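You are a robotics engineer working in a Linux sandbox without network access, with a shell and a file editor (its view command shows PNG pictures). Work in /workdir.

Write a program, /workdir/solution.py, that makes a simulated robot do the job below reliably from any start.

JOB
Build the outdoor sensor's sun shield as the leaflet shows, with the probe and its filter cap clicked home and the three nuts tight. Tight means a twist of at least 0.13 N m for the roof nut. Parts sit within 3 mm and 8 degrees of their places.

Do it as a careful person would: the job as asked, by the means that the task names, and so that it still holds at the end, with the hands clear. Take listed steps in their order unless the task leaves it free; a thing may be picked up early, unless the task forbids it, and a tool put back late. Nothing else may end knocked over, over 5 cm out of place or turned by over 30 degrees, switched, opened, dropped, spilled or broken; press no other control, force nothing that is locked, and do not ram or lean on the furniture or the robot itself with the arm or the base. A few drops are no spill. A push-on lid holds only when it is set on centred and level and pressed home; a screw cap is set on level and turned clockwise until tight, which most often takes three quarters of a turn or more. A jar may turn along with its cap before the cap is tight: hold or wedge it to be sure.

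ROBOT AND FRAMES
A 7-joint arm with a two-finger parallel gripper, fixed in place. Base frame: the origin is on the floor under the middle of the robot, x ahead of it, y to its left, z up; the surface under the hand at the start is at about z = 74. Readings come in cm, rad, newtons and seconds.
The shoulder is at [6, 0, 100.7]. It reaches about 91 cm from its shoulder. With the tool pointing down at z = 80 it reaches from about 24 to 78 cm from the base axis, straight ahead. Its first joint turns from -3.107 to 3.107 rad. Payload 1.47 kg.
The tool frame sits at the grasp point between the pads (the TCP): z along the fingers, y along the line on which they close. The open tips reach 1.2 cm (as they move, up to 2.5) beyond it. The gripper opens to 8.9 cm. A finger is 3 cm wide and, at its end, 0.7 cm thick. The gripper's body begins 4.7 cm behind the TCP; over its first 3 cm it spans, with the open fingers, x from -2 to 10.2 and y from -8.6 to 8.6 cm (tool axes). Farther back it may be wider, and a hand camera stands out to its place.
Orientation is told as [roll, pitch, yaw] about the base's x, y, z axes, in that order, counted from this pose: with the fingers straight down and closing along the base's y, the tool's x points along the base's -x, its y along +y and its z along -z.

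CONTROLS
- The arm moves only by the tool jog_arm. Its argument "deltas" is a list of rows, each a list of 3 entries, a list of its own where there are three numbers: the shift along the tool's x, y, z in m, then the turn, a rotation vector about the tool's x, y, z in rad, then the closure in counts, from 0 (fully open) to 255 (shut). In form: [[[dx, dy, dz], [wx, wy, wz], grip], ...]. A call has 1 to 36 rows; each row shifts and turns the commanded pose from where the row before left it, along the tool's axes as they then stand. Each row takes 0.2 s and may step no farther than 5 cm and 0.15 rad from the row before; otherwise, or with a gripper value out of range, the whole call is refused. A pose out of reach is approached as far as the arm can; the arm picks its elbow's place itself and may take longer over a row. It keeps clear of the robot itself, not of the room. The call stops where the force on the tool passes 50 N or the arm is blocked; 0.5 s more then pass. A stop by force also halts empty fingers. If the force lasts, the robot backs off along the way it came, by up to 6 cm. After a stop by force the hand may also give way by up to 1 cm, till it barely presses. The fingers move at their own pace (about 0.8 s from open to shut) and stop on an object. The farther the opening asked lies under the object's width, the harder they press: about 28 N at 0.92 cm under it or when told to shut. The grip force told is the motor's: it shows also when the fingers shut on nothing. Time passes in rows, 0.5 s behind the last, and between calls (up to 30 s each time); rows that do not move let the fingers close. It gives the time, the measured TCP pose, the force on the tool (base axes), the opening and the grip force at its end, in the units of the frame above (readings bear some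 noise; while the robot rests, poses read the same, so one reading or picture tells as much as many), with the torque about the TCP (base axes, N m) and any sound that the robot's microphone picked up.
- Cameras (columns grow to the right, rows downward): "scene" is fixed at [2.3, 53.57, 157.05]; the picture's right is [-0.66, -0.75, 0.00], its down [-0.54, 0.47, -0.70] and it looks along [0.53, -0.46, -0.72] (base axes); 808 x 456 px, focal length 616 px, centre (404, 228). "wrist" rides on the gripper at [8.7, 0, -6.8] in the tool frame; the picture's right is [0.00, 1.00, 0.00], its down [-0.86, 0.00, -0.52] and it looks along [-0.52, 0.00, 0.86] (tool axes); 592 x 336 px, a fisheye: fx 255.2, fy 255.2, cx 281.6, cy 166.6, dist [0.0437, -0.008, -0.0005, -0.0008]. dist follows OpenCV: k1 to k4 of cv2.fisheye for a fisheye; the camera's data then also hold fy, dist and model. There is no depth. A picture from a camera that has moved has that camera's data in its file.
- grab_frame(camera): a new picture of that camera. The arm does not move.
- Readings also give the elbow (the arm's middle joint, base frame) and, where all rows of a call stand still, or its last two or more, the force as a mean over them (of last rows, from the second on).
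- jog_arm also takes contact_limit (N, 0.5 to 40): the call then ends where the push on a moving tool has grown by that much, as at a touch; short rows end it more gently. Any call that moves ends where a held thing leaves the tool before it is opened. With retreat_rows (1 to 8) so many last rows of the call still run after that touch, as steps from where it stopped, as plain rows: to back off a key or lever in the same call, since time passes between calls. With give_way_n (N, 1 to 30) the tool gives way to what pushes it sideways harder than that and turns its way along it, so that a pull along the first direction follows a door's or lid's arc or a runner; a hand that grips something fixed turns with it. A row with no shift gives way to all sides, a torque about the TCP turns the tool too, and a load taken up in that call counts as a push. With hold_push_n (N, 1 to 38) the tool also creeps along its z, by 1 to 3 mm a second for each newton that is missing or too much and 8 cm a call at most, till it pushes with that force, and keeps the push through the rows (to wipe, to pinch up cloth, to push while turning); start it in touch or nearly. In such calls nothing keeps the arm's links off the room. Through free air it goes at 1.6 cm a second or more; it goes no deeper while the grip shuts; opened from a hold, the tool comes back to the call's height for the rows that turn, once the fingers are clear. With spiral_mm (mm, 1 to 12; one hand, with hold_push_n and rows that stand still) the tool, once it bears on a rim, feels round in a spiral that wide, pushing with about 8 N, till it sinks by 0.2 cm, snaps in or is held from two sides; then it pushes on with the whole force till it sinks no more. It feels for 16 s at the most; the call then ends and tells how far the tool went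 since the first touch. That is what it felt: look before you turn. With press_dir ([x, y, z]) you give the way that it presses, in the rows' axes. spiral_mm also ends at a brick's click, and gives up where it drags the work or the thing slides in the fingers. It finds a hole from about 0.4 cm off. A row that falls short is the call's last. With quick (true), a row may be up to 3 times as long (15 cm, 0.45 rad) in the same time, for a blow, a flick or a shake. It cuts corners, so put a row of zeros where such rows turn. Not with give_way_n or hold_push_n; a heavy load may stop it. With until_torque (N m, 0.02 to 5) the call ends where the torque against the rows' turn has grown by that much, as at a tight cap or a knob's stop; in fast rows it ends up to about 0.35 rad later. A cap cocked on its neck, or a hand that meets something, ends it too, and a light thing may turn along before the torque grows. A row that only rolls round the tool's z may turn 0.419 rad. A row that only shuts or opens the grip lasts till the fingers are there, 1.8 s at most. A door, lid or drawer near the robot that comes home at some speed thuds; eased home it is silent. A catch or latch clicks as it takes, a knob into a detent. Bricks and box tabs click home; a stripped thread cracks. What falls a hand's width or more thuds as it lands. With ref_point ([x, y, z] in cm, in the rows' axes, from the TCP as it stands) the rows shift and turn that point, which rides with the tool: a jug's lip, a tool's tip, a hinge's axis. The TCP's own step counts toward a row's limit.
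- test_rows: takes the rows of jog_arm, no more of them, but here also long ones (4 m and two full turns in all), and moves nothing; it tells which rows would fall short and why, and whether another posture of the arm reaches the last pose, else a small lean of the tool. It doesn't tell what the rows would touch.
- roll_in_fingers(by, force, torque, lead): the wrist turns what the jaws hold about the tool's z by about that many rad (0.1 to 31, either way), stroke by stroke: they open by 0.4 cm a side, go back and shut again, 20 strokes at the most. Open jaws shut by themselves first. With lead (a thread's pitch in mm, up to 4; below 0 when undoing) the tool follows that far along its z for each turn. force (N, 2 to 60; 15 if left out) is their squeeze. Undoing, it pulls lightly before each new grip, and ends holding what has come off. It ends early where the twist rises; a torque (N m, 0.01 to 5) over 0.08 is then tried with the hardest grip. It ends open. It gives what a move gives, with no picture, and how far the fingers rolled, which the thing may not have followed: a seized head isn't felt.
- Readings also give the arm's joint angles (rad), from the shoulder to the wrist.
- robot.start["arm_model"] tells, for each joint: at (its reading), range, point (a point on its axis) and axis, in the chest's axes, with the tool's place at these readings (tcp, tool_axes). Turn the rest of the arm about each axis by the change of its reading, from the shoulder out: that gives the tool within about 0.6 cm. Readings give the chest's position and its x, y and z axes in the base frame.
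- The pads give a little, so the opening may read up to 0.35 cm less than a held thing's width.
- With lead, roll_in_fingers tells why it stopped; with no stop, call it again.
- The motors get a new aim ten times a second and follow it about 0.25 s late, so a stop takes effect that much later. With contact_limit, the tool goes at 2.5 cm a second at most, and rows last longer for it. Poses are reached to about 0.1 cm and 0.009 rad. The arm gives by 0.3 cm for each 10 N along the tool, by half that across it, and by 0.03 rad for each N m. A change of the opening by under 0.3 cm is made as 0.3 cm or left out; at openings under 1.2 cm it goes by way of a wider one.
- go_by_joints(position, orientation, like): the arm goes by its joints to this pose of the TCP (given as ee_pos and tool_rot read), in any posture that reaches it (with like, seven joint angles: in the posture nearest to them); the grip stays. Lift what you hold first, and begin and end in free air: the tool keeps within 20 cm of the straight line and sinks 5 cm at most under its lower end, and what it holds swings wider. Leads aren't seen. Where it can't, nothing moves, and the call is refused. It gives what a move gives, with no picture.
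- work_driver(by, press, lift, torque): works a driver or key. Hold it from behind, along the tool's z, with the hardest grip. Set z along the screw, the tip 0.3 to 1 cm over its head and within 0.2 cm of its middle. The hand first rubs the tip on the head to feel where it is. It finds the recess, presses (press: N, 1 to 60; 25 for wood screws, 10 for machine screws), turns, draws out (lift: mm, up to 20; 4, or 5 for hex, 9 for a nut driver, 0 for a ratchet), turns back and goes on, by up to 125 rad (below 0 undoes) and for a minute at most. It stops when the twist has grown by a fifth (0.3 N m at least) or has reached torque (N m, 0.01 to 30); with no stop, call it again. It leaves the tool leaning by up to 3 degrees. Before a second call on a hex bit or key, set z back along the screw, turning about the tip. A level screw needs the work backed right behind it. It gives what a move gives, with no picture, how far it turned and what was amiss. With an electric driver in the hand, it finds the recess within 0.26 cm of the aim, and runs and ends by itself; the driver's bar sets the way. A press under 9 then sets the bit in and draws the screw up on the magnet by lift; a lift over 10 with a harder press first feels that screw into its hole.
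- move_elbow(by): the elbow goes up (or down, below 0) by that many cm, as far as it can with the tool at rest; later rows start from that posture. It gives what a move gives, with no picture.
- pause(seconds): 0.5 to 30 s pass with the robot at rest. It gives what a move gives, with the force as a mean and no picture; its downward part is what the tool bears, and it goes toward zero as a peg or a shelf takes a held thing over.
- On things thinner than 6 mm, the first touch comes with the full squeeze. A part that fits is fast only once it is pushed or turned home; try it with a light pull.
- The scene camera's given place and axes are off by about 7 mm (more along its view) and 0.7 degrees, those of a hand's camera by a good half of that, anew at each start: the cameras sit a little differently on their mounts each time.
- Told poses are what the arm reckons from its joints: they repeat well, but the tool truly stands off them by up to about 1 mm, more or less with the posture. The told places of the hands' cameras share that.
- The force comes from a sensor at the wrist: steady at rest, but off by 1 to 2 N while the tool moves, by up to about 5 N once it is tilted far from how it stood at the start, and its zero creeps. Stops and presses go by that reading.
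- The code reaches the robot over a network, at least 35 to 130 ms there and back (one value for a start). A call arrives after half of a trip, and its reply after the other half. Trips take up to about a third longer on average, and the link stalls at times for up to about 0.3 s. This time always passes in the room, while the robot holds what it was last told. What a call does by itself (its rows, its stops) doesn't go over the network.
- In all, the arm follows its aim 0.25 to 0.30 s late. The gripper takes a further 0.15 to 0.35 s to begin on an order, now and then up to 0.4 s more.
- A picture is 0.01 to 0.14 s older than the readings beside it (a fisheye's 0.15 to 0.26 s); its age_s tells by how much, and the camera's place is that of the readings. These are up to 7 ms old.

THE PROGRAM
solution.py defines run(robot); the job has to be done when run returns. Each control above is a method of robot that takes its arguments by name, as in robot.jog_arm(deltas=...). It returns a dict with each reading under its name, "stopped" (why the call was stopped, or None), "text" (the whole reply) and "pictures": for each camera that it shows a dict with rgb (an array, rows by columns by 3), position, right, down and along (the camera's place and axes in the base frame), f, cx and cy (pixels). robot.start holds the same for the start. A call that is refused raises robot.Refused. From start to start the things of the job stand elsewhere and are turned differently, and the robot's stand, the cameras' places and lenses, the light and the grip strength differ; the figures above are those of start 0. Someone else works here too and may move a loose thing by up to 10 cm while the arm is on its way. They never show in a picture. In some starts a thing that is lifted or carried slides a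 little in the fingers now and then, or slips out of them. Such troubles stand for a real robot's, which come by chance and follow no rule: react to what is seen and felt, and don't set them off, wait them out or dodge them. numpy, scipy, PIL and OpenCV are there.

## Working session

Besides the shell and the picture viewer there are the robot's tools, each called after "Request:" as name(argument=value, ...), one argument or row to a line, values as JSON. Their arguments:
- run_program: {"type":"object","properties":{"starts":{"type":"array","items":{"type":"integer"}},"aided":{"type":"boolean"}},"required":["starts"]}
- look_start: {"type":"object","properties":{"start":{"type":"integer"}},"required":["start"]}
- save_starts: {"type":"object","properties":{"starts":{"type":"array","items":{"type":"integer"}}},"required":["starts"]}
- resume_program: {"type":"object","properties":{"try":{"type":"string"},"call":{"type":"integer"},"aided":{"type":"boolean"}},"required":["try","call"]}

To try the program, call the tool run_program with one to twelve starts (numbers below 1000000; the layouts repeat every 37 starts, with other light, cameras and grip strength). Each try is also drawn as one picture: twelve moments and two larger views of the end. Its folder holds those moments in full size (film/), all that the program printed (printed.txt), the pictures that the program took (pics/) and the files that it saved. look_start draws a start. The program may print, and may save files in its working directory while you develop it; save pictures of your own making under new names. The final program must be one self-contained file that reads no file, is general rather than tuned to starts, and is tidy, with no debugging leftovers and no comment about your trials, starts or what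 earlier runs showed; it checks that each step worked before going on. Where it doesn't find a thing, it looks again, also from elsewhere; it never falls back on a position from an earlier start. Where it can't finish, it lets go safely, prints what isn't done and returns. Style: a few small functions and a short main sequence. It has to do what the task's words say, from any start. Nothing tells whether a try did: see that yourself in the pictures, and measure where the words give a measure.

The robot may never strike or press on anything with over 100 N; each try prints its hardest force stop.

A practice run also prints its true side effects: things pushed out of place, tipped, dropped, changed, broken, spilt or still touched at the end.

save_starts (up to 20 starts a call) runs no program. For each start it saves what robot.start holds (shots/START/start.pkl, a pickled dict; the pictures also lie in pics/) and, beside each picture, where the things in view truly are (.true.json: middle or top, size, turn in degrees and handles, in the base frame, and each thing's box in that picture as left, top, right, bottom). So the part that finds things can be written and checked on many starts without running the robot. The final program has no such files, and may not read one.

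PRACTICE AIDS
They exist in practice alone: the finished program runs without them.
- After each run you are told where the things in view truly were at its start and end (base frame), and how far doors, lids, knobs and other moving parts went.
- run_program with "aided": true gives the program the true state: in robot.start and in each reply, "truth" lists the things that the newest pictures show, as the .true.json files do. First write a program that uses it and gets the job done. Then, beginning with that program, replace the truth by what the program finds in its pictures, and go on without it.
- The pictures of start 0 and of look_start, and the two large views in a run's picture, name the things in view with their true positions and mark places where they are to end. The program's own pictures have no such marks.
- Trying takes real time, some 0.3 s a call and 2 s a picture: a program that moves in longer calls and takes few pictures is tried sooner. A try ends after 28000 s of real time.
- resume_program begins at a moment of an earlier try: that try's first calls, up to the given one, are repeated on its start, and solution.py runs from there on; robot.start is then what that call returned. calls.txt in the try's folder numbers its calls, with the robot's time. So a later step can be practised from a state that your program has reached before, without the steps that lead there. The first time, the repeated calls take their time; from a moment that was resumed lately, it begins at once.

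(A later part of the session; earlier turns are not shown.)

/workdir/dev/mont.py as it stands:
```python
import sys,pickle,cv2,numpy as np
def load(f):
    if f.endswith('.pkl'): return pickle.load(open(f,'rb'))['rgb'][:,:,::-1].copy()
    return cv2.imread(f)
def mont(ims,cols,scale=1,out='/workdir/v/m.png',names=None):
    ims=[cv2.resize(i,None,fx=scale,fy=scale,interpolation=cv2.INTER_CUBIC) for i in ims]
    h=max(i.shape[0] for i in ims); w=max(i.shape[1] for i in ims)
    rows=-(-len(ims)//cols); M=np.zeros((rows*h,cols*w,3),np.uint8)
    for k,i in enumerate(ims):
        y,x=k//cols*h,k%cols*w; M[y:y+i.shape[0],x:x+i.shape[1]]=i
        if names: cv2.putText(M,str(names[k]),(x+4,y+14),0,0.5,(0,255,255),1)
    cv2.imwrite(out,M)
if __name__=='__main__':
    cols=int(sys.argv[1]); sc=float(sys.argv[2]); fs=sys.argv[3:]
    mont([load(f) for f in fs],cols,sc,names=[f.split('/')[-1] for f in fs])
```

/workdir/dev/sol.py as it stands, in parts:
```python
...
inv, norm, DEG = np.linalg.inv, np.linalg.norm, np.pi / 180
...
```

```bash
cd /workdir && cat src/e_*.py; cat dev/h.py | head -120
```

```text
# ---------------------------------------------------------------- the bench and the ways over it

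class Deck:
    """The top of the stack as a ground of its own, which may catch a small part that falls while it is fitted."""

    def __init__(self, built):
        disc, *self.built = top_of(built)
        self.catches, self.count = {'foot': ('cap', 1), 'shut louvre': ('sleeve', 3),
                                    'roof': ('nut', 3)}.get(disc.kind, (None, 0))
        self.piece, self.floor = disc.pieces[0], disc.pose[2, 3] + 0.1
        self.frame = raised(disc.pose, self.piece.heights[-2] + 0.1)

    def surface(self, points):
        radius, radii, heights = apart(points, self.frame[:3, 3]), self.piece.radii, self.piece.heights
        return self.floor + np.select([radius < radii[-1], radius < radii[-3]], heights[[-1, -2]], heights[1])

    def beyond(self, points):
        return apart(points, self.frame[:3, 3]) - self.piece.radii[1]

    def has_room(self, part):
        return part.kind == self.catches and all(apart(part.middle, other.middle) > 1.4 for other in self.built)


class Bench:
    """What is known of the table: the board, the loose parts, the pegs and the holder that are fixed to it,
    the foot with what is built on it, and the poses at which a grasp failed."""

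    def __init__(self, frame, half):
        self.frame, self.half = frame, half
        self.loose, self.fixed, self.built, self.failed = [], [], [], []

    @property
    def things(self):
        return self.loose + self.fixed + self.built

    def surface(self, points):
        return np.where(np.all(np.abs(carry(inv(self.frame), points)[..., :2]) < self.half, -1), BOARD, TABLE)

    def beyond(self, points):
        """How far the points lie outside the work area: the board and the table beside and before it."""
        x, y, _ = np.moveaxis(carry(inv(self.frame), points), -1, 0)
        return np.max([x - self.half[0] + 0.5, np.abs(y) - self.half[1] - 4, -x - self.half[0] - 20], 0)

    def has_room(self, part):
        foot = self.built[0]
        return min(apart(part.middle, foot.middle) - 0.4, apart(part.skin(), foot.middle).min() + 0.7) > foot.radius

    def headroom(self, points):
        """The least height of the points over the ground, which is taken to rise behind and beside the board."""
        x, y, _ = carry(inv(self.frame), points).T
        bank = np.maximum(1.8 * (x - self.half[0] - 2), np.minimum(2 * (np.abs(y) - self.half[1] - 4), 13))
        return np.min(points[:, 2] - np.maximum(self.surface(points), TABLE + bank))

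    def rim_near(self, point):
        near = np.clip(carry(inv(self.frame), point)[:2] + np.arange(-6, 6, 0.3)[:, None], -self.half, self.half)
        sides = [np.where(np.arange(2) == k, side * self.half, near) for k in range(2) for side in (-1, 1)]
        return carry(self.frame, np.pad(np.vstack(sides), ((0, 0), (0, 1)), constant_values=-0.1))

    def gaps(self, tool, opening, held=None, skip=None):
        """The hand's room, with a held part, to the ground, the board's rim and things; none under the roof."""
        boxes = hand_boxes(opening)
        corners = carry(tool, [corner for box in boxes for corner in itertools.product(*box.T)])
        corners[32:, 2] -= 0.7
        rooms = [self.headroom(np.vstack([corners, carry(tool, held.skin())]) if held else corners)]
        skins = [thing.skin() for thing in self.things if thing is not skip and apart(thing.middle, tool[:3, 3]) < 28]
        skins += [carry(roof.pose, circle(roof.radius, -drop, 48))
                  for roof in self.built if roof.kind == 'roof' for drop in range(1, 12, 2)]
        for points in (self.rim_near(tool[:3, 3]), np.vstack(skins + [np.zeros((1, 3))])):
            local = carry(inv(tool), points)[:, None]
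            rooms.append(norm(np.maximum(np.maximum(boxes[:, 0] - local, local - boxes[:, 1]), 0), axis=-1).min())
            if held:
                solid = Piece([(held.radius, 0), (held.radius, held.height)])
                rooms[-1] = min(rooms[-1], solid.gap(carry(inv(tool @ held.pose), points)).min())
        return rooms

    def crowding(self, tool, opening, skip=None):
        """A cost that grows as the hand comes near things; infinite where it would touch."""
        ground, rim, things = self.gaps(tool, opening, skip=skip)
        return 0.15 / rim + 0.6 / things if ground > 0.08 and rim > 0.15 and things > 0.2 else np.inf

    def wrist_is_clear(self, points):
        """Whether the wrist, given the joints' points, keeps off the table and the things on it."""
        links = np.linspace(points[3], points[4], 6)[3:]
        skins = np.vstack([thing.skin() for thing in self.things] + [np.zeros((1, 3))])
        return links[:, 2].min() > BOARD + 5.5 and norm(skins[:, None] - links, axis=-1).min() > 6

    def hides(self, point, eye):
        """Whether the foot, with what is built on it, stands between the point and the eye."""
        sight = np.linspace(point, eye, 30)[2:]
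        return any(np.any((apart(sight, foot.middle) < 6.5) & (sight[:, 2] < BOARD + ROD_TOP))
                   for foot in self.built[:1] if apart(point, foot.middle) > 6)

    def free_spots(self, near, radius):
        """Places on the board, within easy reach, that have room for a part of this radius; the best first."""
        spots = carry(self.frame, level_grid(0, 40, 2)).reshape(-1, 3)
        spots = spots[np.all(np.abs(carry(inv(self.frame), spots)[:, :2]) < self.half - max(radius, 4.5) - 1, -1)]
        room = np.min([apart(spots, thing.middle) - thing.radius - 3 * (thing.kind == 'foot')
                       for thing in self.things], 0) - radius
        cost = apart(spots, near) / 12 - np.minimum(room, 3 if radius > 3 else 7) + np.maximum(apart(spots, 0) - 66, 0)
        cost[room < 0.8] = np.inf
        while cost.min() < np.inf:
            yield spots[cost.argmin()]
            cost[apart(spots, spots[cost.argmin()]) < 6] = np.inf

    def see_board(self, views):
        self.frame, self.half = find_board(views, self.frame[:3, 3]) or (self.frame, self.half)

    def take_stock(self, views, centre, span):
        """Replaces what was known around the centre by what the views show there."""
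        seen = [thing for thing in self.loose if apart(thing.middle, centre) < span - 1
                and any(view.sees(thing.middle[None], self.built)[0] for view in views)]
        kept = [thing for thing in self.loose if thing not in seen]
        found = find_discs(views, centre, span, self)
        small = find_small(views, centre, span, self, kept + self.fixed + found)
        if all(thing.kind != 'probe' for thing in kept + small + self.built):
            found += find_probe(views, centre, span, self)
            small = find_small(views, centre, span, self, kept + self.fixed + found)
        found += small
        self.loose = found + [thing for thing in kept
                              if all(apart(thing.middle, new.middle) > max(thing.radius, new.radius) for new in found)]
        deck = Deck(self.built)
        if sum(thing.kind == deck.catches for thing in self.things) < deck.count:
            self.loose += find_small(views, deck.frame[:3, 3], 6, deck, [])


class Pilot:
    """Brings the hand over the bench without touching anything."""

    def __init__(self, arm, bench):
        self.arm, self.bench = arm, bench

    def reachable(self, options, lift=4):
        """Yields, cheapest first, those (cost, tool pose, ...) options that the arm can take up and leave upward."""
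        for option in sorted((option for option in options if option[0] < np.inf), key=lambda option: option[0]):
            joints = self.arm.solve(option[1])
            if (joints is not None and self.bench.wrist_is_clear(self.arm.chain(joints)[1])
                    and self.arm.solve(raised(option[1], lift), joints) is not None):
                yield option

    def room(self, tool):
        return min(self.bench.gaps(tool, self.arm.opening, self.arm.held))

    def swing_is_clear(self, start, end, margin):
        chains = map(self.arm.chain, np.linspace(start, end, 3 + int(np.abs(end - start).max() / 0.06)))
        return all(self.room(tool) > margin and self.bench.wrist_is_clear(points) for tool, points, _ in chains)

    def lifted(self, tool, height):
        """The pose this high over the tool's. The way slants out from beside the stack, and in from the reach's end."""
        built, place, share = self.bench.built, tool[:3, 3], min(height / 10, 1)
        if len(built) > 3 and 6 < apart(place, built[0].middle) < 11 and place[2] < BOARD + 10:
            outward = bearing(place - built[0].middle)
            side = wrap(outward - bearing(built[0].middle))
            turn = about(built[0].middle, (0, 0, 0.85 * share * np.sign(side) * (abs(side) < 1)))
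            tool = turn @ pose(3 * share * toward(outward)) @ tool
        inward = np.clip(1.3 * (self.arm.stretch(raised(tool, height)) - 70.5), 0, 0.7 * height)
        return pose(-inward * toward(bearing(place))) @ raised(tool, height)

    def places_over(self, tool, joints, margin):
        """(height, joint angles) of the poses over the tool's that have this much room."""
        for height in (0, 3, 6, 10, 15, 21, 27):
            joints = self.arm.solve(self.lifted(tool, height), joints) if height else joints
            if joints is None:
                break
            if self.room(self.lifted(tool, height)) > margin:
                yield height, joints

    def way_to(self, tool, above):
        """A clear way to so far above this pose: how far to rise, the joints to swing to, how far to come down.

        Where the wrist passes through its straight position the hand may stray, so it gets more room if it can.
        """
        arm, joints = self.arm, self.arm.solve(tool)
        for margin, stray in () if joints is None else ((4 if arm.held else 2, 7), (1.5, 2)):
            ways = itertools.product(self.places_over(arm.aim, arm.joints, margin),
                                     self.places_over(raised(tool, above), joints, margin))
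            for (lift, start), (drop, end) in sorted(ways, key=lambda way: np.hypot(way[0][0], way[1][0])):
                if self.swing_is_clear(start, end, margin + stray * (start[5] * end[5] < 0.03)):
                    return lift, end, drop
        return None

    def travel(self, tool, above=0.0, detour=True):
        """Goes to so far above this pose, if need be by way of a place high up; tells whether it got there."""
        arm, goal, way = self.arm, raised(tool, above), self.way_to(tool, above)
        if way is None:
            heading = bearing(arm.pose[:3, 3]); note('detour', detour)
            high = pose(min(apart(arm.pose[:3, 3], 0), 55) * toward(heading) + (0, 0, BOARD + 30)) @ hand(heading)
            return detour and self.travel(high, 0, False) and self.travel(tool, above, False)
        lift, joints, drop = way
        return ((not lift or arm.slide(self.lifted(arm.aim, lift))) and arm.swing(self.lifted(goal, drop), joints)
                and (not drop or arm.slide(goal, contact_limit=8)))

    def view_of(self, point, distance, heading, unlike=None):
        """Looks at the point from about this heading; from another side than the unlike view, if given."""
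        options = []
        for turn, lean, far in itertools.product(np.arange(-150, 181, 30) * DEG, (0, 20, 40, 55), (1, 1.3, 1.7)):
            attitude = hand(heading + turn, lean * DEG)
            eye = point - carry(attitude, (-0.36, 0, 0.933)) * distance * far
            tool = pose(eye) @ attitude @ pose((-8.7, 0, 6.8))
            alike = 0 if unlike is None else max(0, 0.6 - norm(unit(eye - point) - unit(unlike.eye - point)))
            options.append((abs(turn) / 3 + lean / 40 + 2 * far + 2 * self.bench.hides(point, eye) + 5 * alike, tool))
        for tool in itertools.islice((tool for _, tool in self.reachable(options, 8) if self.room(tool) > 2.2), 4):
            if self.travel(tool):
                break
        return self.arm.look()
import sys,glob,pickle,types,os,time
sys.path[:0]=['/workdir/dev','/workdir']
def build():
    src=''.join(open(f).read() for f in sorted(glob.glob('/workdir/src/[a-z]_*.py'))); t='/workdir/dev/sol%d.tmp'%os.getpid(); open(t,'w').write(src); os.replace(t,'/workdir/dev/sol.py')
build()
from sol import *
from mont import mont
np.set_printoptions(suppress=True,linewidth=170,precision=3)
def old(f,mount):
    d=pickle.load(open('/workdir/runs/'+f+'.pkl','rb')); T=np.eye(4)
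    if 'R' in d: T[:3,:3]=d['R']; T[:3,3]=d['p']
    else: T[:3,:3]=np.column_stack([d['right'],d['down'],d['along']]); T=View(d).told@inv(CAM)
    v=View(d,mount,T,d.get('width',8.89)); v.truth=d.get('truth'); return v
CAM=pose((8.7,0,-6.8)); CAM[:3,:3]=np.array([[0,1,0],[-.8555,0,-.5179],[-.5179,0,.8555]]).T
def draw(v,things,at=None,half=60,scale=4,blockers=(),reach=1.5):
    im=np.uint8(v.rgb[:,:,::-1]); 
    if at is None: o=np.zeros(2,int)
    else:
        o=np.round(v.project(np.array(at,float))).astype(int)-half; im=cv2.copyMakeBorder(im,*[600]*4,0)[o[1]+600:o[1]+600+2*half,o[0]+600:o[0]+600+2*half]
    im=cv2.resize(im,None,fx=scale,fy=scale,interpolation=cv2.INTER_CUBIC)
    for t in things:
        P,uv,n,_=v.outline(t,[*things,*blockers]); e,c=v.find_edges(uv,n,reach)
        for p,ee,cc in zip((uv-o+.5)*scale-.5,e,c):
            cv2.circle(im,(int(round(p[0])),int(round(p[1]))),1 if scale>2 else 0,(0,0,255) if cc<.3 else (0,255,0) if abs(ee)<.5 else (0,200,255),-1)
    return im
def show(t): return '%s %s yaw %.1f axis %s'%(t.kind,t.pose[:3,3],bearing(t.pose[:3,0])/DEG,t.axis)
def dims(V,things,blockers,reach=2):
    """per-circle (radius,height) refinement over several things of one kind"""
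    R={}
    for d in things:
      for v in V:
        for j,pc in enumerate(d.pieces):
            P,uv,n,pull=v.outline(d,blockers,[pc]); e,c=v.find_edges(uv,n,reach); L=carry(inv(d.pose),P)-pc.at; r=np.hypot(L[:,0],L[:,1]); out=unit(L*[1,1,0])@d.pose[:3,:3].T
            C=[*zip(pc.radii,pc.heights),(pc.bore,pc.heights[-1]),(pc.bore,pc.heights[0])]
            for k in range(len(P)):
                key=[(rr,hh) for rr,hh in C if abs(r[k]-rr)<1e-3 and abs(L[k,2]-hh)<1e-4] or [(round(r[k],2),-1)]
                R.setdefault((j>0,)+key[0],[]).append((pull[k]@out[k],pull[k]@d.axis,e[k],c[k]))
    for k,x in sorted(R.items()):
        x=np.array(x); w=x[:,3].copy()
        for it in range(6):
            s=np.linalg.solve((x[:,:2].T*w)@x[:,:2]+np.eye(2),(x[:,:2].T*w)@x[:,2]); w=x[:,3]/(1+((x[:,2]-x[:,:2]@s)/.5)**2)
        print('  ',d.kind,np.array(k[1:]),'->',k[1:]+s,'n',len(x),'clear %.2f'%x[:,3].mean(),'mad %.2f'%np.median(np.abs(x[:,2]-x[:,:2]@s)))
from rec import load
def views_of(run,mount=None):
    """wrist views of a recorded run, with .n (call number) and .truth"""
    R=load(run); mount=np.zeros(6) if mount is None else mount; V=[]; last=None; truth=[]
    for n,(name,k,o) in enumerate(R):
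        if isinstance(o,str): continue
        if 'ee_pos' in o: last=o
        for t in o.get('truth',[]):
            if not any(u['name']==t['name'] and norm(np.subtract(u['centre'],t['centre']))<.3 for u in truth): truth.append(t)
        if name in('start','grab_frame') and 'wrist' in o['pictures']:
            T=pose(last['ee_pos'],Rotation.from_euler('xyz',last['tool_rot']).as_rotvec())@hand(np.pi)
            v=View(o['pictures']['wrist'],mount,T,last['width']); v.n=n; V.append(v)
    return V,View(R[0][2]['pictures']['scene']),truth
NAMES={'shield foot':'foot','louvre ring':'ring','shut louvre':'shut louvre','shield roof':'roof','sensor probe':'probe','filter cap':'cap','roof sleeve':'sleeve','roof nut':'nut'}
def versus(things,truth):
    out=[]
    for t in things:
        c=[u for u in truth if NAMES.get(u['name'])==t.kind]
        m=carry(t.pose,(0,0,max(p.heights[-1] for p in t.pieces)/2))
        u=min(c,key=lambda u:norm(m-u['centre'])) if c else None
        if u is None or norm(m-u['centre'])>1.5: out.append('%s?%s'%(t.kind,m.round(1))); continue
        s='%s%s'%(t.kind[:2],(10*(m-u['centre'])).round().astype(int))
        if t.kind in DISCS: s+='%+.0f'%(wrap(bearing(t.pose[:3,0])-(u['yaw']+90)*DEG,120*DEG)/DEG)
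        tilt=np.arccos(np.clip(t.axis[2],-1,1))/DEG
        if tilt>3 or u['tilt']: s+=' T%.0f/%.0f'%(tilt,u['tilt'])
        out.append(s)
    return ' '.join(out)
class Replay:
    """feeds recorded replies back in order"""
    class Refused(Exception): pass
    def __init__(s,run,at=0): s.R=load(run); s.start=s.R[0][2]; s.n=at
    def __getattr__(s,name):
        def call(**k):
            s.n+=1; nm,_,o=s.R[s.n]; assert nm==name,(s.n,nm,name)
            if isinstance(o,str): raise s.Refused(o)
            return o
        return call
def state(run,k):
    return pickle.load(open(glob.glob('/workdir/runs/%s/state%02d_*'%(run,k))[0],'rb'))
def at_call(run,n,mount):
    """the wrist view of call n and the truth that came with it"""
    R=load(run); last=[o for _,_,o in R[:n+1] if not isinstance(o,str) and 'ee_pos' in o][-1]; o=R[n][2]
    T=pose(last['ee_pos'],Rotation.from_euler('xyz',last['tool_rot']).as_rotvec())@hand(np.pi)
    return View(o['pictures']['wrist'],mount,T,last['width']),o.get('truth',[])
def pics(run,what,step=None):
    """call numbers of the pictures taken by a function, within a step"""
    out=[]; k=-1
    for l in open('/workdir/runs/%s/log.txt'%run):
        if l.startswith('== step'): k=int(l.split()[2])
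        w=l.split()
        if len(w)>2 and w[1]=='pic' and w[2].startswith(what) and step in(None,k): out.append(int(w[0][1:]))
    return out
def flat(v,c,a,lu=1.8,lw=1.3):
    """picture laid on the plane through a part's axis, with mm ticks"""
    c=np.array(c,float); s=unit(np.cross(a,v.eye-c)); u=np.arange(-lu,lu,.01); w=np.arange(-lw,lw,.01)
    g=c+u[None,:,None]*a+w[:,None,None]*s
    im=np.uint8(np.clip(cv2.remap(v.rgb,np.float32(v.project(g)),None,cv2.INTER_CUBIC)/255,0,1)**.7*255)[:,:,::-1].copy()
    for k in range(0,len(u),10): cv2.line(im,(k,0),(k,14 if (k-round(lu*100))%50==0 else 6),(0,255,255))
    for k in range(0,len(w),10): cv2.line(im,(0,k),(14 if (k-round(lw*100))%50==0 else 6,k),(0,255,255))
    return im
def sightings(name,runs,far=24):
    out=[]
    for run in runs:
        m=state(run,0)[0].arm.mount; R=load(run); last=None
        for n,(a,b,o) in enumerate(R):
            if isinstance(o,str): continue
            if 'ee_pos' in o: last=o
            if a=='grab_frame' and 'wrist' in o['pictures']:
                T=pose(last['ee_pos'],Rotation.from_euler('xyz',last['tool_rot']).as_rotvec())@hand(np.pi); v=View(o['pictures']['wrist'],m,T,last['width']); v.n=n; v.run=run
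                out+=[(v,t) for t in o.get('truth',[]) if t['name']==name and norm(v.eye-t['centre'])<far]
    return out
```

```bash
cd /workdir && sed -n 1,175p src/a_*.py
```

```text
"""Builds the outdoor sensor's sun shield as its leaflet shows.

Lengths are in cm and angles in rad; a pose is a 4 x 4 matrix in the base frame. A part's own
frame sits at the middle of its lower end, with z toward the end that is up in the finished shield.
"""
import collections
import contextlib
import functools
import itertools

import cv2
import numpy as np
from scipy.ndimage import gaussian_filter1d
from scipy.spatial.transform import Rotation

inv, norm, DEG = np.linalg.inv, np.linalg.norm, np.pi / 180
TABLE, BOARD = 74.0, 75.0
THIRDS = np.arange(3) * 120 * DEG
ROD_CIRCLE, ROD_TOP = 3.2, 15.8


class Retry(Exception):
    """A part slipped, was moved or did not go on: it has to be looked for again."""


class GiveUp(Exception):
    """The job cannot go on."""


# ---------------------------------------------------------------- poses and shapes

def pose(place=(0, 0, 0), turn=(0, 0, 0)):
    result = np.eye(4)
    result[:3, :3], result[:3, 3] = cv2.Rodrigues(np.array(turn, float))[0], place
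    return result


def spin(angle):
    return pose(turn=(0, 0, angle))


def about(point, turn):
    return pose(point, turn) @ pose(-np.asarray(point))


def raised(frame, by):
    return pose((0, 0, by)) @ frame


def carry(frame, points):
    return np.asarray(points, float) @ frame[:3, :3].T + frame[:3, 3]


def turn_of(frame):
    return Rotation.from_matrix(frame[:3, :3]).as_rotvec()


def unit(vectors):
    return vectors / (norm(vectors, axis=-1, keepdims=True) + 1e-12)


def toward(angle):
    return np.stack([np.cos(angle), np.sin(angle), 0 * angle], -1)


def bearing(vector):
    return np.arctan2(vector[1], vector[0])


def wrap(angle, period=2 * np.pi):
    return (angle + period / 2) % period - period / 2


class Piece:
    """A solid of revolution, given by its outline of (radius, height) pairs from below."""

    def __init__(self, outline, bore=0.0, at=(0, 0, 0)):
        self.radii, self.heights = np.array(outline, float).T
        self.bore, self.at = bore, np.array(at, float)
        self.middle = self.at + (0, 0, (self.heights[0] + self.heights[-1]) / 2)
        self.size = np.hypot(self.radii.max(), np.ptp(self.heights) / 2)

    def gap(self, points):
        """About how far the points lie outside the solid; below zero inside it."""
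        x, y, z = np.moveaxis(points - self.at, -1, 0)
        radius = np.hypot(x, y)
        wall = np.maximum(radius - np.interp(z, self.heights, self.radii), self.bore - radius if self.bore else -9)
        return np.maximum(wall, np.maximum(self.heights[0] - z, z - self.heights[-1]))

    def edges(self, eye):
        """Points and tangents of the circles and of the sides as seen from the eye."""
        circles = list(zip(self.radii, self.heights))
        if self.bore:
            circles.append((self.bore, self.heights[-1 if eye[2] > self.middle[2] else 0]))
        points, tangents = [], []
        for radius, height in circles:
            angles = np.linspace(0, 2 * np.pi, 16 + int(12 * radius), endpoint=False)
            points.append(radius * toward(angles) + (0, 0, height))
            tangents.append(toward(angles + np.pi / 2))
        away = eye - self.at
        for k in np.flatnonzero((np.diff(self.radii) == 0) & (self.radii[1:] < norm(away[:2]))):
            heights = np.arange(self.heights[k] + 0.15, self.heights[k + 1] - 0.1, 0.15)
            for side in (-1, 1):
                angle = bearing(away) + side * np.arccos(self.radii[k] / norm(away[:2]))
                points.append(self.radii[k] * toward(angle) + np.outer(heights, (0, 0, 1)))
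                tangents.append(np.tile((0, 0, 1), (len(heights), 1)))
        return np.vstack(points) + self.at, np.vstack(tangents)

    def skin(self):
        heights = np.arange(self.heights[0], self.heights[-1], 0.6)
        circles = [*zip(self.radii, self.heights), *zip(np.interp(heights, self.heights, self.radii), heights)]
        return self.at + np.vstack([radius * toward(np.linspace(0, 2 * np.pi, 6 + int(7 * radius), endpoint=False))
                                    + (0, 0, height) for radius, height in circles])


def three(outline):
    return [Piece(outline, at=ROD_CIRCLE * toward(angle)) for angle in THIRDS]


LOUVRE = [(5.4, 0.24), (4.0, 1.6), (2.43, 1.6), (2.43, 2.4)]
SHAPES = {
    'foot': [Piece([(5.7, 0), (5.7, 1.2), (4.59, 1.2), (4.59, 1.78), (0.93, 1.78), (0.93, 3.0)]),
             *three([(0.235, 1.8), (0.235, ROD_TOP - 0.08), (0.165, ROD_TOP)])],
    'ring': [Piece(LOUVRE, 2.11), *three([(0.3, 1.6)])],
    'shut louvre': [Piece(LOUVRE), *three([(0.3, 1.6)])],
    'roof': [Piece([(6.0, 0.2), (5.0, 1.2), (0.78, 1.2), (0.78, 2.32)]), *three([(0.3, 1.2)])],
    'probe': [Piece([(0.17, 0), (0.39, 0.28), (0.39, 1), (0.69, 1), (0.69, 5), (0.47, 5), (0.47, 5.97), (0.31, 6.2)])],
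    'cap': [Piece([(0.8, 0), (0.8, 2.1), (0.7, 2.2)])],
    'sleeve': [Piece([(0.6, 0), (0.6, 1.8)], 0.37)],
    'nut': [Piece([(0.62, 0), (0.62, 1.1), (0.99, 1.1), (0.99, 2.19)], 0.27)],
    'holder': [Piece([(0.89, -0.2), (0.89, 1.0)])],
    'peg': [Piece([(0.25, 0), (0.25, 0.8)])],
}
SKINS = {kind: np.vstack([piece.skin() for piece in pieces]) for kind, pieces in SHAPES.items()}
DISCS = ('foot', 'ring', 'shut louvre', 'roof')


class Thing:
    """A part with its pose. Of a sleeve, and of a cap until its mouth is seen, either end may be the top."""

    def __init__(self, kind, frame):
        self.kind, self.pose, self.pieces = kind, frame, SHAPES[kind]
        self.either_way = kind == 'sleeve'

    @property
    def radius(self):
        return self.pieces[0].radii.max()

    @property
    def height(self):
        return self.pieces[0].heights[-1]

    @property
    def middle(self):
        return carry(self.pose, self.pieces[0].middle)

    @property
    def axis(self):
        return self.pose[:3, 2]

    @property
    def lying(self):
        return abs(self.axis[2]) < 0.7

    def skin(self):
        return carry(self.pose, SKINS[self.kind])

    def point_along(self, direction):
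        """Takes the end that points in this direction for the top."""
        self.either_way = self.kind == 'sleeve'
        if self.axis @ direction < 0:
            self.pose = self.pose @ pose((0, 0, self.height), (np.pi, 0, 0))


def top_of(built):
```

```bash
cd /workdir && cat src/d_arm.py; cat dev/mont.py
```

```text
# ---------------------------------------------------------------- the arm

def hand(heading, lean=0.0):
    """The tool's attitude: fingers down, camera toward heading; lean lifts the camera's side."""
    return spin(heading) @ pose(turn=(0, -lean, 0)) @ np.diag([1.0, -1, -1, 1])


def heading_of(tool):
    return bearing(tool[:3, 1]) + np.pi / 2


class Arm:
    """The robot's controls in terms of poses.

    aim is the commanded pose and pose the measured one; held is the part in the fingers, with
    its pose in the tool frame; load is the force and the torque on the tool.
    """

    def __init__(self, robot):
        self.robot, self.mount, self.closure, self.held, self.clicks = robot, np.zeros(6), 0, None, 0
        model, chest = robot.start['arm_model'], robot.start['chest position']
        self.zero, self.limits = np.array(model['at']), np.array(model['range'])
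        self.points, self.axes = np.add(model['point'], chest), unit(np.array(model['axis']))
        self.end = pose(np.add(model['tcp'], chest))
        self.end[:3, :3] = Rotation.from_matrix(np.transpose(model['tool_axes'])).as_matrix()
        self.read(robot.start)

    def read(self, reply, aim=None):
        """Takes in a reply and tells whether the call ran to its end."""
        self.reply, self.joints, self.opening = reply, np.array(reply['joint angles']), reply['width']
        self.load = np.r_[reply['ft_force'], reply['moment']]
        self.clicks += 'snap' in str(reply.get('heard'))
        self.pose = pose(reply['ee_pos'], Rotation.from_euler('xyz', reply['tool_rot']).as_rotvec()) @ hand(np.pi)
        whole = not reply['stopped'] and not any(name.startswith('out of reach') for name in reply)
        self.aim = aim if whole and aim is not None else self.pose
        if self.held and self.opening < 0.4:
            self.held = None
            raise Retry('it slipped out of the fingers')
        return whole

    def chain(self, joints):
        """The tool's pose and each joint's point and axis at these joint angles."""
        frame, points, axes = np.eye(4), [], []
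        for point, axis, angle in zip(self.points, self.axes, joints - self.zero):
            points.append(carry(frame, point)), axes.append(frame[:3, :3] @ axis)
            step = pose(point, axis * angle)
            step[:3, 3] -= step[:3, :3] @ point
            frame = frame @ step
        return frame @ self.end, np.array(points), np.array(axes)

    def descend(self, goal, joints, limits, ease):
        """Joint angles for the goal, sought from these on within the limits, or None; ease pulls them toward zero."""
        for count in range(45):
            tool, points, axes = self.chain(joints)
            error = np.r_[(goal - tool)[:3, 3] / 30, turn_of(goal @ inv(tool))]
            slopes = np.vstack([np.cross(axes, tool[:3, 3] - points).T / 30, axes.T])
            undo = slopes.T @ inv(slopes @ slopes.T + 1e-3 * np.eye(6))
            step = undo @ error - (np.eye(7) - undo @ slopes) @ (joints * ease) * (count < 30)
            joints = np.clip(joints + step / max(1, np.abs(step).max() / 0.5), *limits.T)
            if np.abs(step).max() < 1e-3 and norm(error) < 2e-3:
                break
        return joints if norm(error) < 3e-3 else None

    def stretch(self, tool):
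        """How far the wrist is from the shoulder at this pose."""
        return norm(tool[:3, 3] - 24.7 * tool[:3, 2] - self.points[1])

    def solve(self, goal, seed=None):
        """Joint angles for the goal, elbow bent, or None: near the seed, else with the wrist not turned over."""
        if self.stretch(goal) > 73:
            return None
        if seed is not None:
            limits = self.limits + (0.05, -0.05)
            limits[3, 0] = 0.6
            return self.descend(goal, seed, limits, 0)
        swing, found = bearing(goal[:3, 3] - 20 * goal[:3, 2] - self.points[0]), []
        limits, twist = self.limits + (0.15, -0.15), np.array([0, 0, 0.3, 0, 0.1, 0, 0])
        limits[3, 0], limits[4], limits[6] = 0.72, (-1.7, 1.7), (-9, 9)
        for wrist in ((0, 0.8), (0, -0.6), (1.5, 0.8), (-1.5, 0.8)):
            joints = self.descend(goal, np.array([swing, 0.2, 0, 1.9, *wrist, 0]), limits, twist)
            if joints is not None and abs(wrap(joints[6])) < self.limits[6, 1] - 0.27:
                found.append(np.r_[joints[:6], wrap(joints[6])])
                if np.abs(found[-1]) @ twist < 0.2:
                    break
        return min(found, key=lambda joints: np.abs(joints) @ twist, default=None)

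    def follow(self, path, **stops):
        """Moves the tool through these poses, one a row, and tells whether it got to the last."""
        steps = [inv(start) @ end for start, end in zip([self.aim, *path], path)]
        rows = [[(step[:3, 3] / 100).tolist(), turn_of(step).tolist(), self.closure] for step in steps]
        return all(self.read(self.robot.jog_arm(deltas=rows[k:k + 36], **stops), path[:k + 36][-1])
                   for k in range(0, len(rows), 36))

    def sweep(self, start, end, count):
        """The tool's poses while the joints turn evenly from start to end."""
        return [self.chain(joints)[0] for joints in np.linspace(start, end, count)]

    def swing(self, goal, joints):
        """Goes to the goal by turning all joints evenly: a wide arc in halves and, where that is refused, by rows."""
        start, halfway, end = self.sweep(self.joints, joints, 3)
        if norm((halfway - (start + end) / 2)[:3, 3]) > 15:
            return self.swing(halfway, (self.joints + joints) / 2) and self.swing(goal, joints)
        angles = Rotation.from_rotvec(turn_of(goal @ hand(np.pi).T)).as_euler('xyz')
        try:
            return self.read(self.robot.go_by_joints(position=goal[:3, 3].tolist(), orientation=angles.tolist(),
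                                                     like=joints.tolist()), goal)
        except self.robot.Refused:
            steps = [inv(start) @ end for start, end in itertools.pairwise(self.sweep(self.joints, joints, 21))]
            count = int(20 * max(max(norm(step[:3, 3]) / 3, norm(turn_of(step)) / 0.11) for step in steps)) + 2
            return self.follow(self.sweep(self.joints, joints, count)[1:] + [goal])

    def slide(self, goal, step=2.0, **stops):
        """Moves the tool along a straight line, step cm a row, and tells whether it got there."""
        shift, turn = (goal - self.aim)[:3, 3], turn_of(inv(self.aim) @ goal)
        shares = np.linspace(0, 1, int(max(norm(shift) / step, norm(turn) / 0.14)) + 2)[1:]
        return self.follow([pose(shift * share) @ self.aim @ pose(turn=turn * share) for share in shares], **stops)

    def rise(self, by, step=2.0, **stops):
        return self.slide(raised(self.aim, by), step, **stops)

    def is_over(self, tool):
        return norm(turn_of(inv(self.pose) @ tool)) < 0.15 and apart(self.pose[:3, 3], tool[:3, 3]) < 0.7

    def creep(self, goal):
        """Comes down on the goal in short moves, each making good what the one before fell short; ends at a touch."""
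        rest = self.load[:3]
        for left in (0.5, 0.2, 0, 0, 0):
            if left or apart(goal[:3, 3], self.pose[:3, 3]) > 0.025 or abs(goal[2, 3] - self.pose[2, 3]) > 0.1:
                free = self.slide(raised(goal, left) @ inv(self.pose) @ self.aim, 0.3, contact_limit=5)
                if not free or norm(self.load[:3] - rest) > 3.5:
                    break
        return norm((goal - self.pose)[:3, 3]) < 0.25

    def press(self, force, depth):
        """Presses straight down, harder and harder, until it clicks or has the force or the depth; then eases off."""
        rest, clicks, start, slack = self.load[2], self.clicks, self.pose, self.aim
        while self.clicks == clicks and self.load[2] - rest < force and start[2, 3] - self.pose[2, 3] < depth:
            plumb = raised(start, self.pose[2, 3] - start[2, 3] - 0.22)
            if not self.slide(plumb @ inv(self.pose) @ self.aim, 0.1):
                break
        self.slide(raised(slack, self.pose[2, 3] - start[2, 3]), 0.3)
        for _ in range(3):
            if abs(self.load[2] - rest) > 2.5:
                self.rise((self.load[2] - rest) / 28, 0.3)

    def let_down(self, floor, step):
        """Lowers the tool to this height, yielding to what pushes it aside or twists it; tells whether it got there."""
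        rest, touched = self.load, False
        for _ in range(14):
            push, left = self.load - rest, self.pose[2, 3] - floor
            if left < 0.15 or push[2] > 8:
                break
            if touched or norm(push[:3]) > 2:
                aside = 0.05 * unit(push[:2]) * (norm(push[:2]) > 0.7)
                twist = 0.008 * np.sign(push[5]) * (abs(push[5]) > 0.04)
                self.slide(pose((*aside, -0.18)) @ about(self.aim[:3, 3], (0, 0, twist)) @ self.aim, 0.1)
                touched = False
            else:
                touched = not self.rise(-left, step, contact_limit=5)
        return self.pose[2, 3] - floor < 0.25

    def grip(self, opening):
        self.closure, self.held = int(np.clip(round(255 * (1 - opening / 8.89)), 0, 255)), None
        self.rise(0)

    def look(self):
        picture = self.robot.grab_frame(camera='wrist')['pictures']['wrist']
        return View(picture, self.mount, self.pose, self.opening)
import sys,pickle,cv2,numpy as np
def load(f):
    if f.endswith('.pkl'): return pickle.load(open(f,'rb'))['rgb'][:,:,::-1].copy()
    return cv2.imread(f)
def mont(ims,cols,scale=1,out='/workdir/v/m.png',names=None):
    ims=[cv2.resize(i,None,fx=scale,fy=scale,interpolation=cv2.INTER_CUBIC) for i in ims]
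    h=max(i.shape[0] for i in ims); w=max(i.shape[1] for i in ims)
    rows=-(-len(ims)//cols); M=np.zeros((rows*h,cols*w,3),np.uint8)
    for k,i in enumerate(ims):
        y,x=k//cols*h,k%cols*w; M[y:y+i.shape[0],x:x+i.shape[1]]=i
        if names: cv2.putText(M,str(names[k]),(x+4,y+14),0,0.5,(0,255,255),1)
    cv2.imwrite(out,M)
if __name__=='__main__':
    cols=int(sys.argv[1]); sc=float(sys.argv[2]); fs=sys.argv[3:]
    mont([load(f) for f in fs],cols,sc,names=[f.split('/')[-1] for f in fs])
```

```bash
cd /workdir && cat > dev/t90.py <<'E'
"""contact sheets: cap on, sleeves on, end – from the program's own pictures"""
import sys,glob,json,cv2,numpy as np
sys.path.insert(0,'/workdir/dev')
from mont import mont
FOOT={1000:(55.7,-4.2,-90),1003:(56.9,-10.1,-91),1006:(60.8,-19.7,-90),1009:(56.9,-10.2,-93),1012:(57,-10,-90),1015:(39.4,-47.9,-139),
1021:(61.9,-5.3,-92),1024:(56.8,-20,-91),1027:(61.1,-6.3,-94),1030:(56.9,-10,-91),1033:(56,-3.8,-92)}
def proj(j,P):
    R=np.array([j['right'],j['down'],j['along']]); X=(np.array(P,float)-j['position'])@R.T
    r=np.hypot(X[...,0],X[...,1]); th=np.arctan2(r,X[...,2]); d=th*(1+sum(k*th**(2*i+2) for i,k in enumerate(j['dist'])))
    return np.stack([j['cx']+j['f']*d*X[...,0]/r,j['cy']+j['fy']*d*X[...,1]/r],-1)
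def warm(im,uv,r,lo):
    u,v=np.round(uv).astype(int)
    if not(r<=u<im.shape[1]-r and r<=v<im.shape[0]-r): return 0
    p=im[v-r:v+r+1,u-r:u+r+1].astype(float); return ((p[...,2]-p[...,0])/(p.sum(-1)+20)>lo).mean()
def crop(im,uv,h):
    im=cv2.copyMakeBorder(im,*[300]*4,0); u,v=np.round(uv).astype(int)+300
    return cv2.resize(im[v-h:v+h,u-h:u+h],(230,230),interpolation=cv2.INTER_CUBIC)
run=sys.argv[1]; ims=[];names=[]
for s in map(int,sys.argv[2:]):
    x,y,a=FOOT[s]; P=[(f,json.load(open(f[:-4]+'.json')),cv2.imread(f)) for f in sorted(glob.glob(f'/workdir/runs/{run}_start{s}/pics/*_wrist.png'),key=lambda f:int(f.split('/')[-1].split('_')[0]))]
    P=[p for p in P if np.linalg.norm(np.subtract(p[1]['position'],(x,y,85)))<30]
    rods=np.array([(x+3.2*np.cos(t),y+3.2*np.sin(t),0) for t in np.radians(a+90+np.arange(3)*120)])
    cap=[p for p in P if warm(p[2],proj(p[1],(x,y,83.4)),6,.1)>.5]
    sl=[p for p in P if min(warm(p[2],proj(p[1],r+(0,0,89.2)),7,.15) for r in rods)>.15]
    pick=[(cap[min(3,len(cap)-1)],83,62),(cap[-1],85,62),(sl[-2] if len(sl)>1 else sl[-1],89,85),(sl[-1],89,85),(P[-1],91,100)]
    for p,z,h in pick: ims.append(crop(p[2],proj(p[1],(x,y,z)),h)); names.append('%d/%s'%(s,p[0].split('/')[-1].split('_')[0]))
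mont(ims,5,1,names=names)
E
python3 dev/t90.py 031 1000 1003 1006 1009 1012 1015 && cp v/m.png v/a.png && python3 dev/t90.py 031 1021 1024 1027 1030 1033 && cp v/m.png v/b.png
```

```text
(no output)
```

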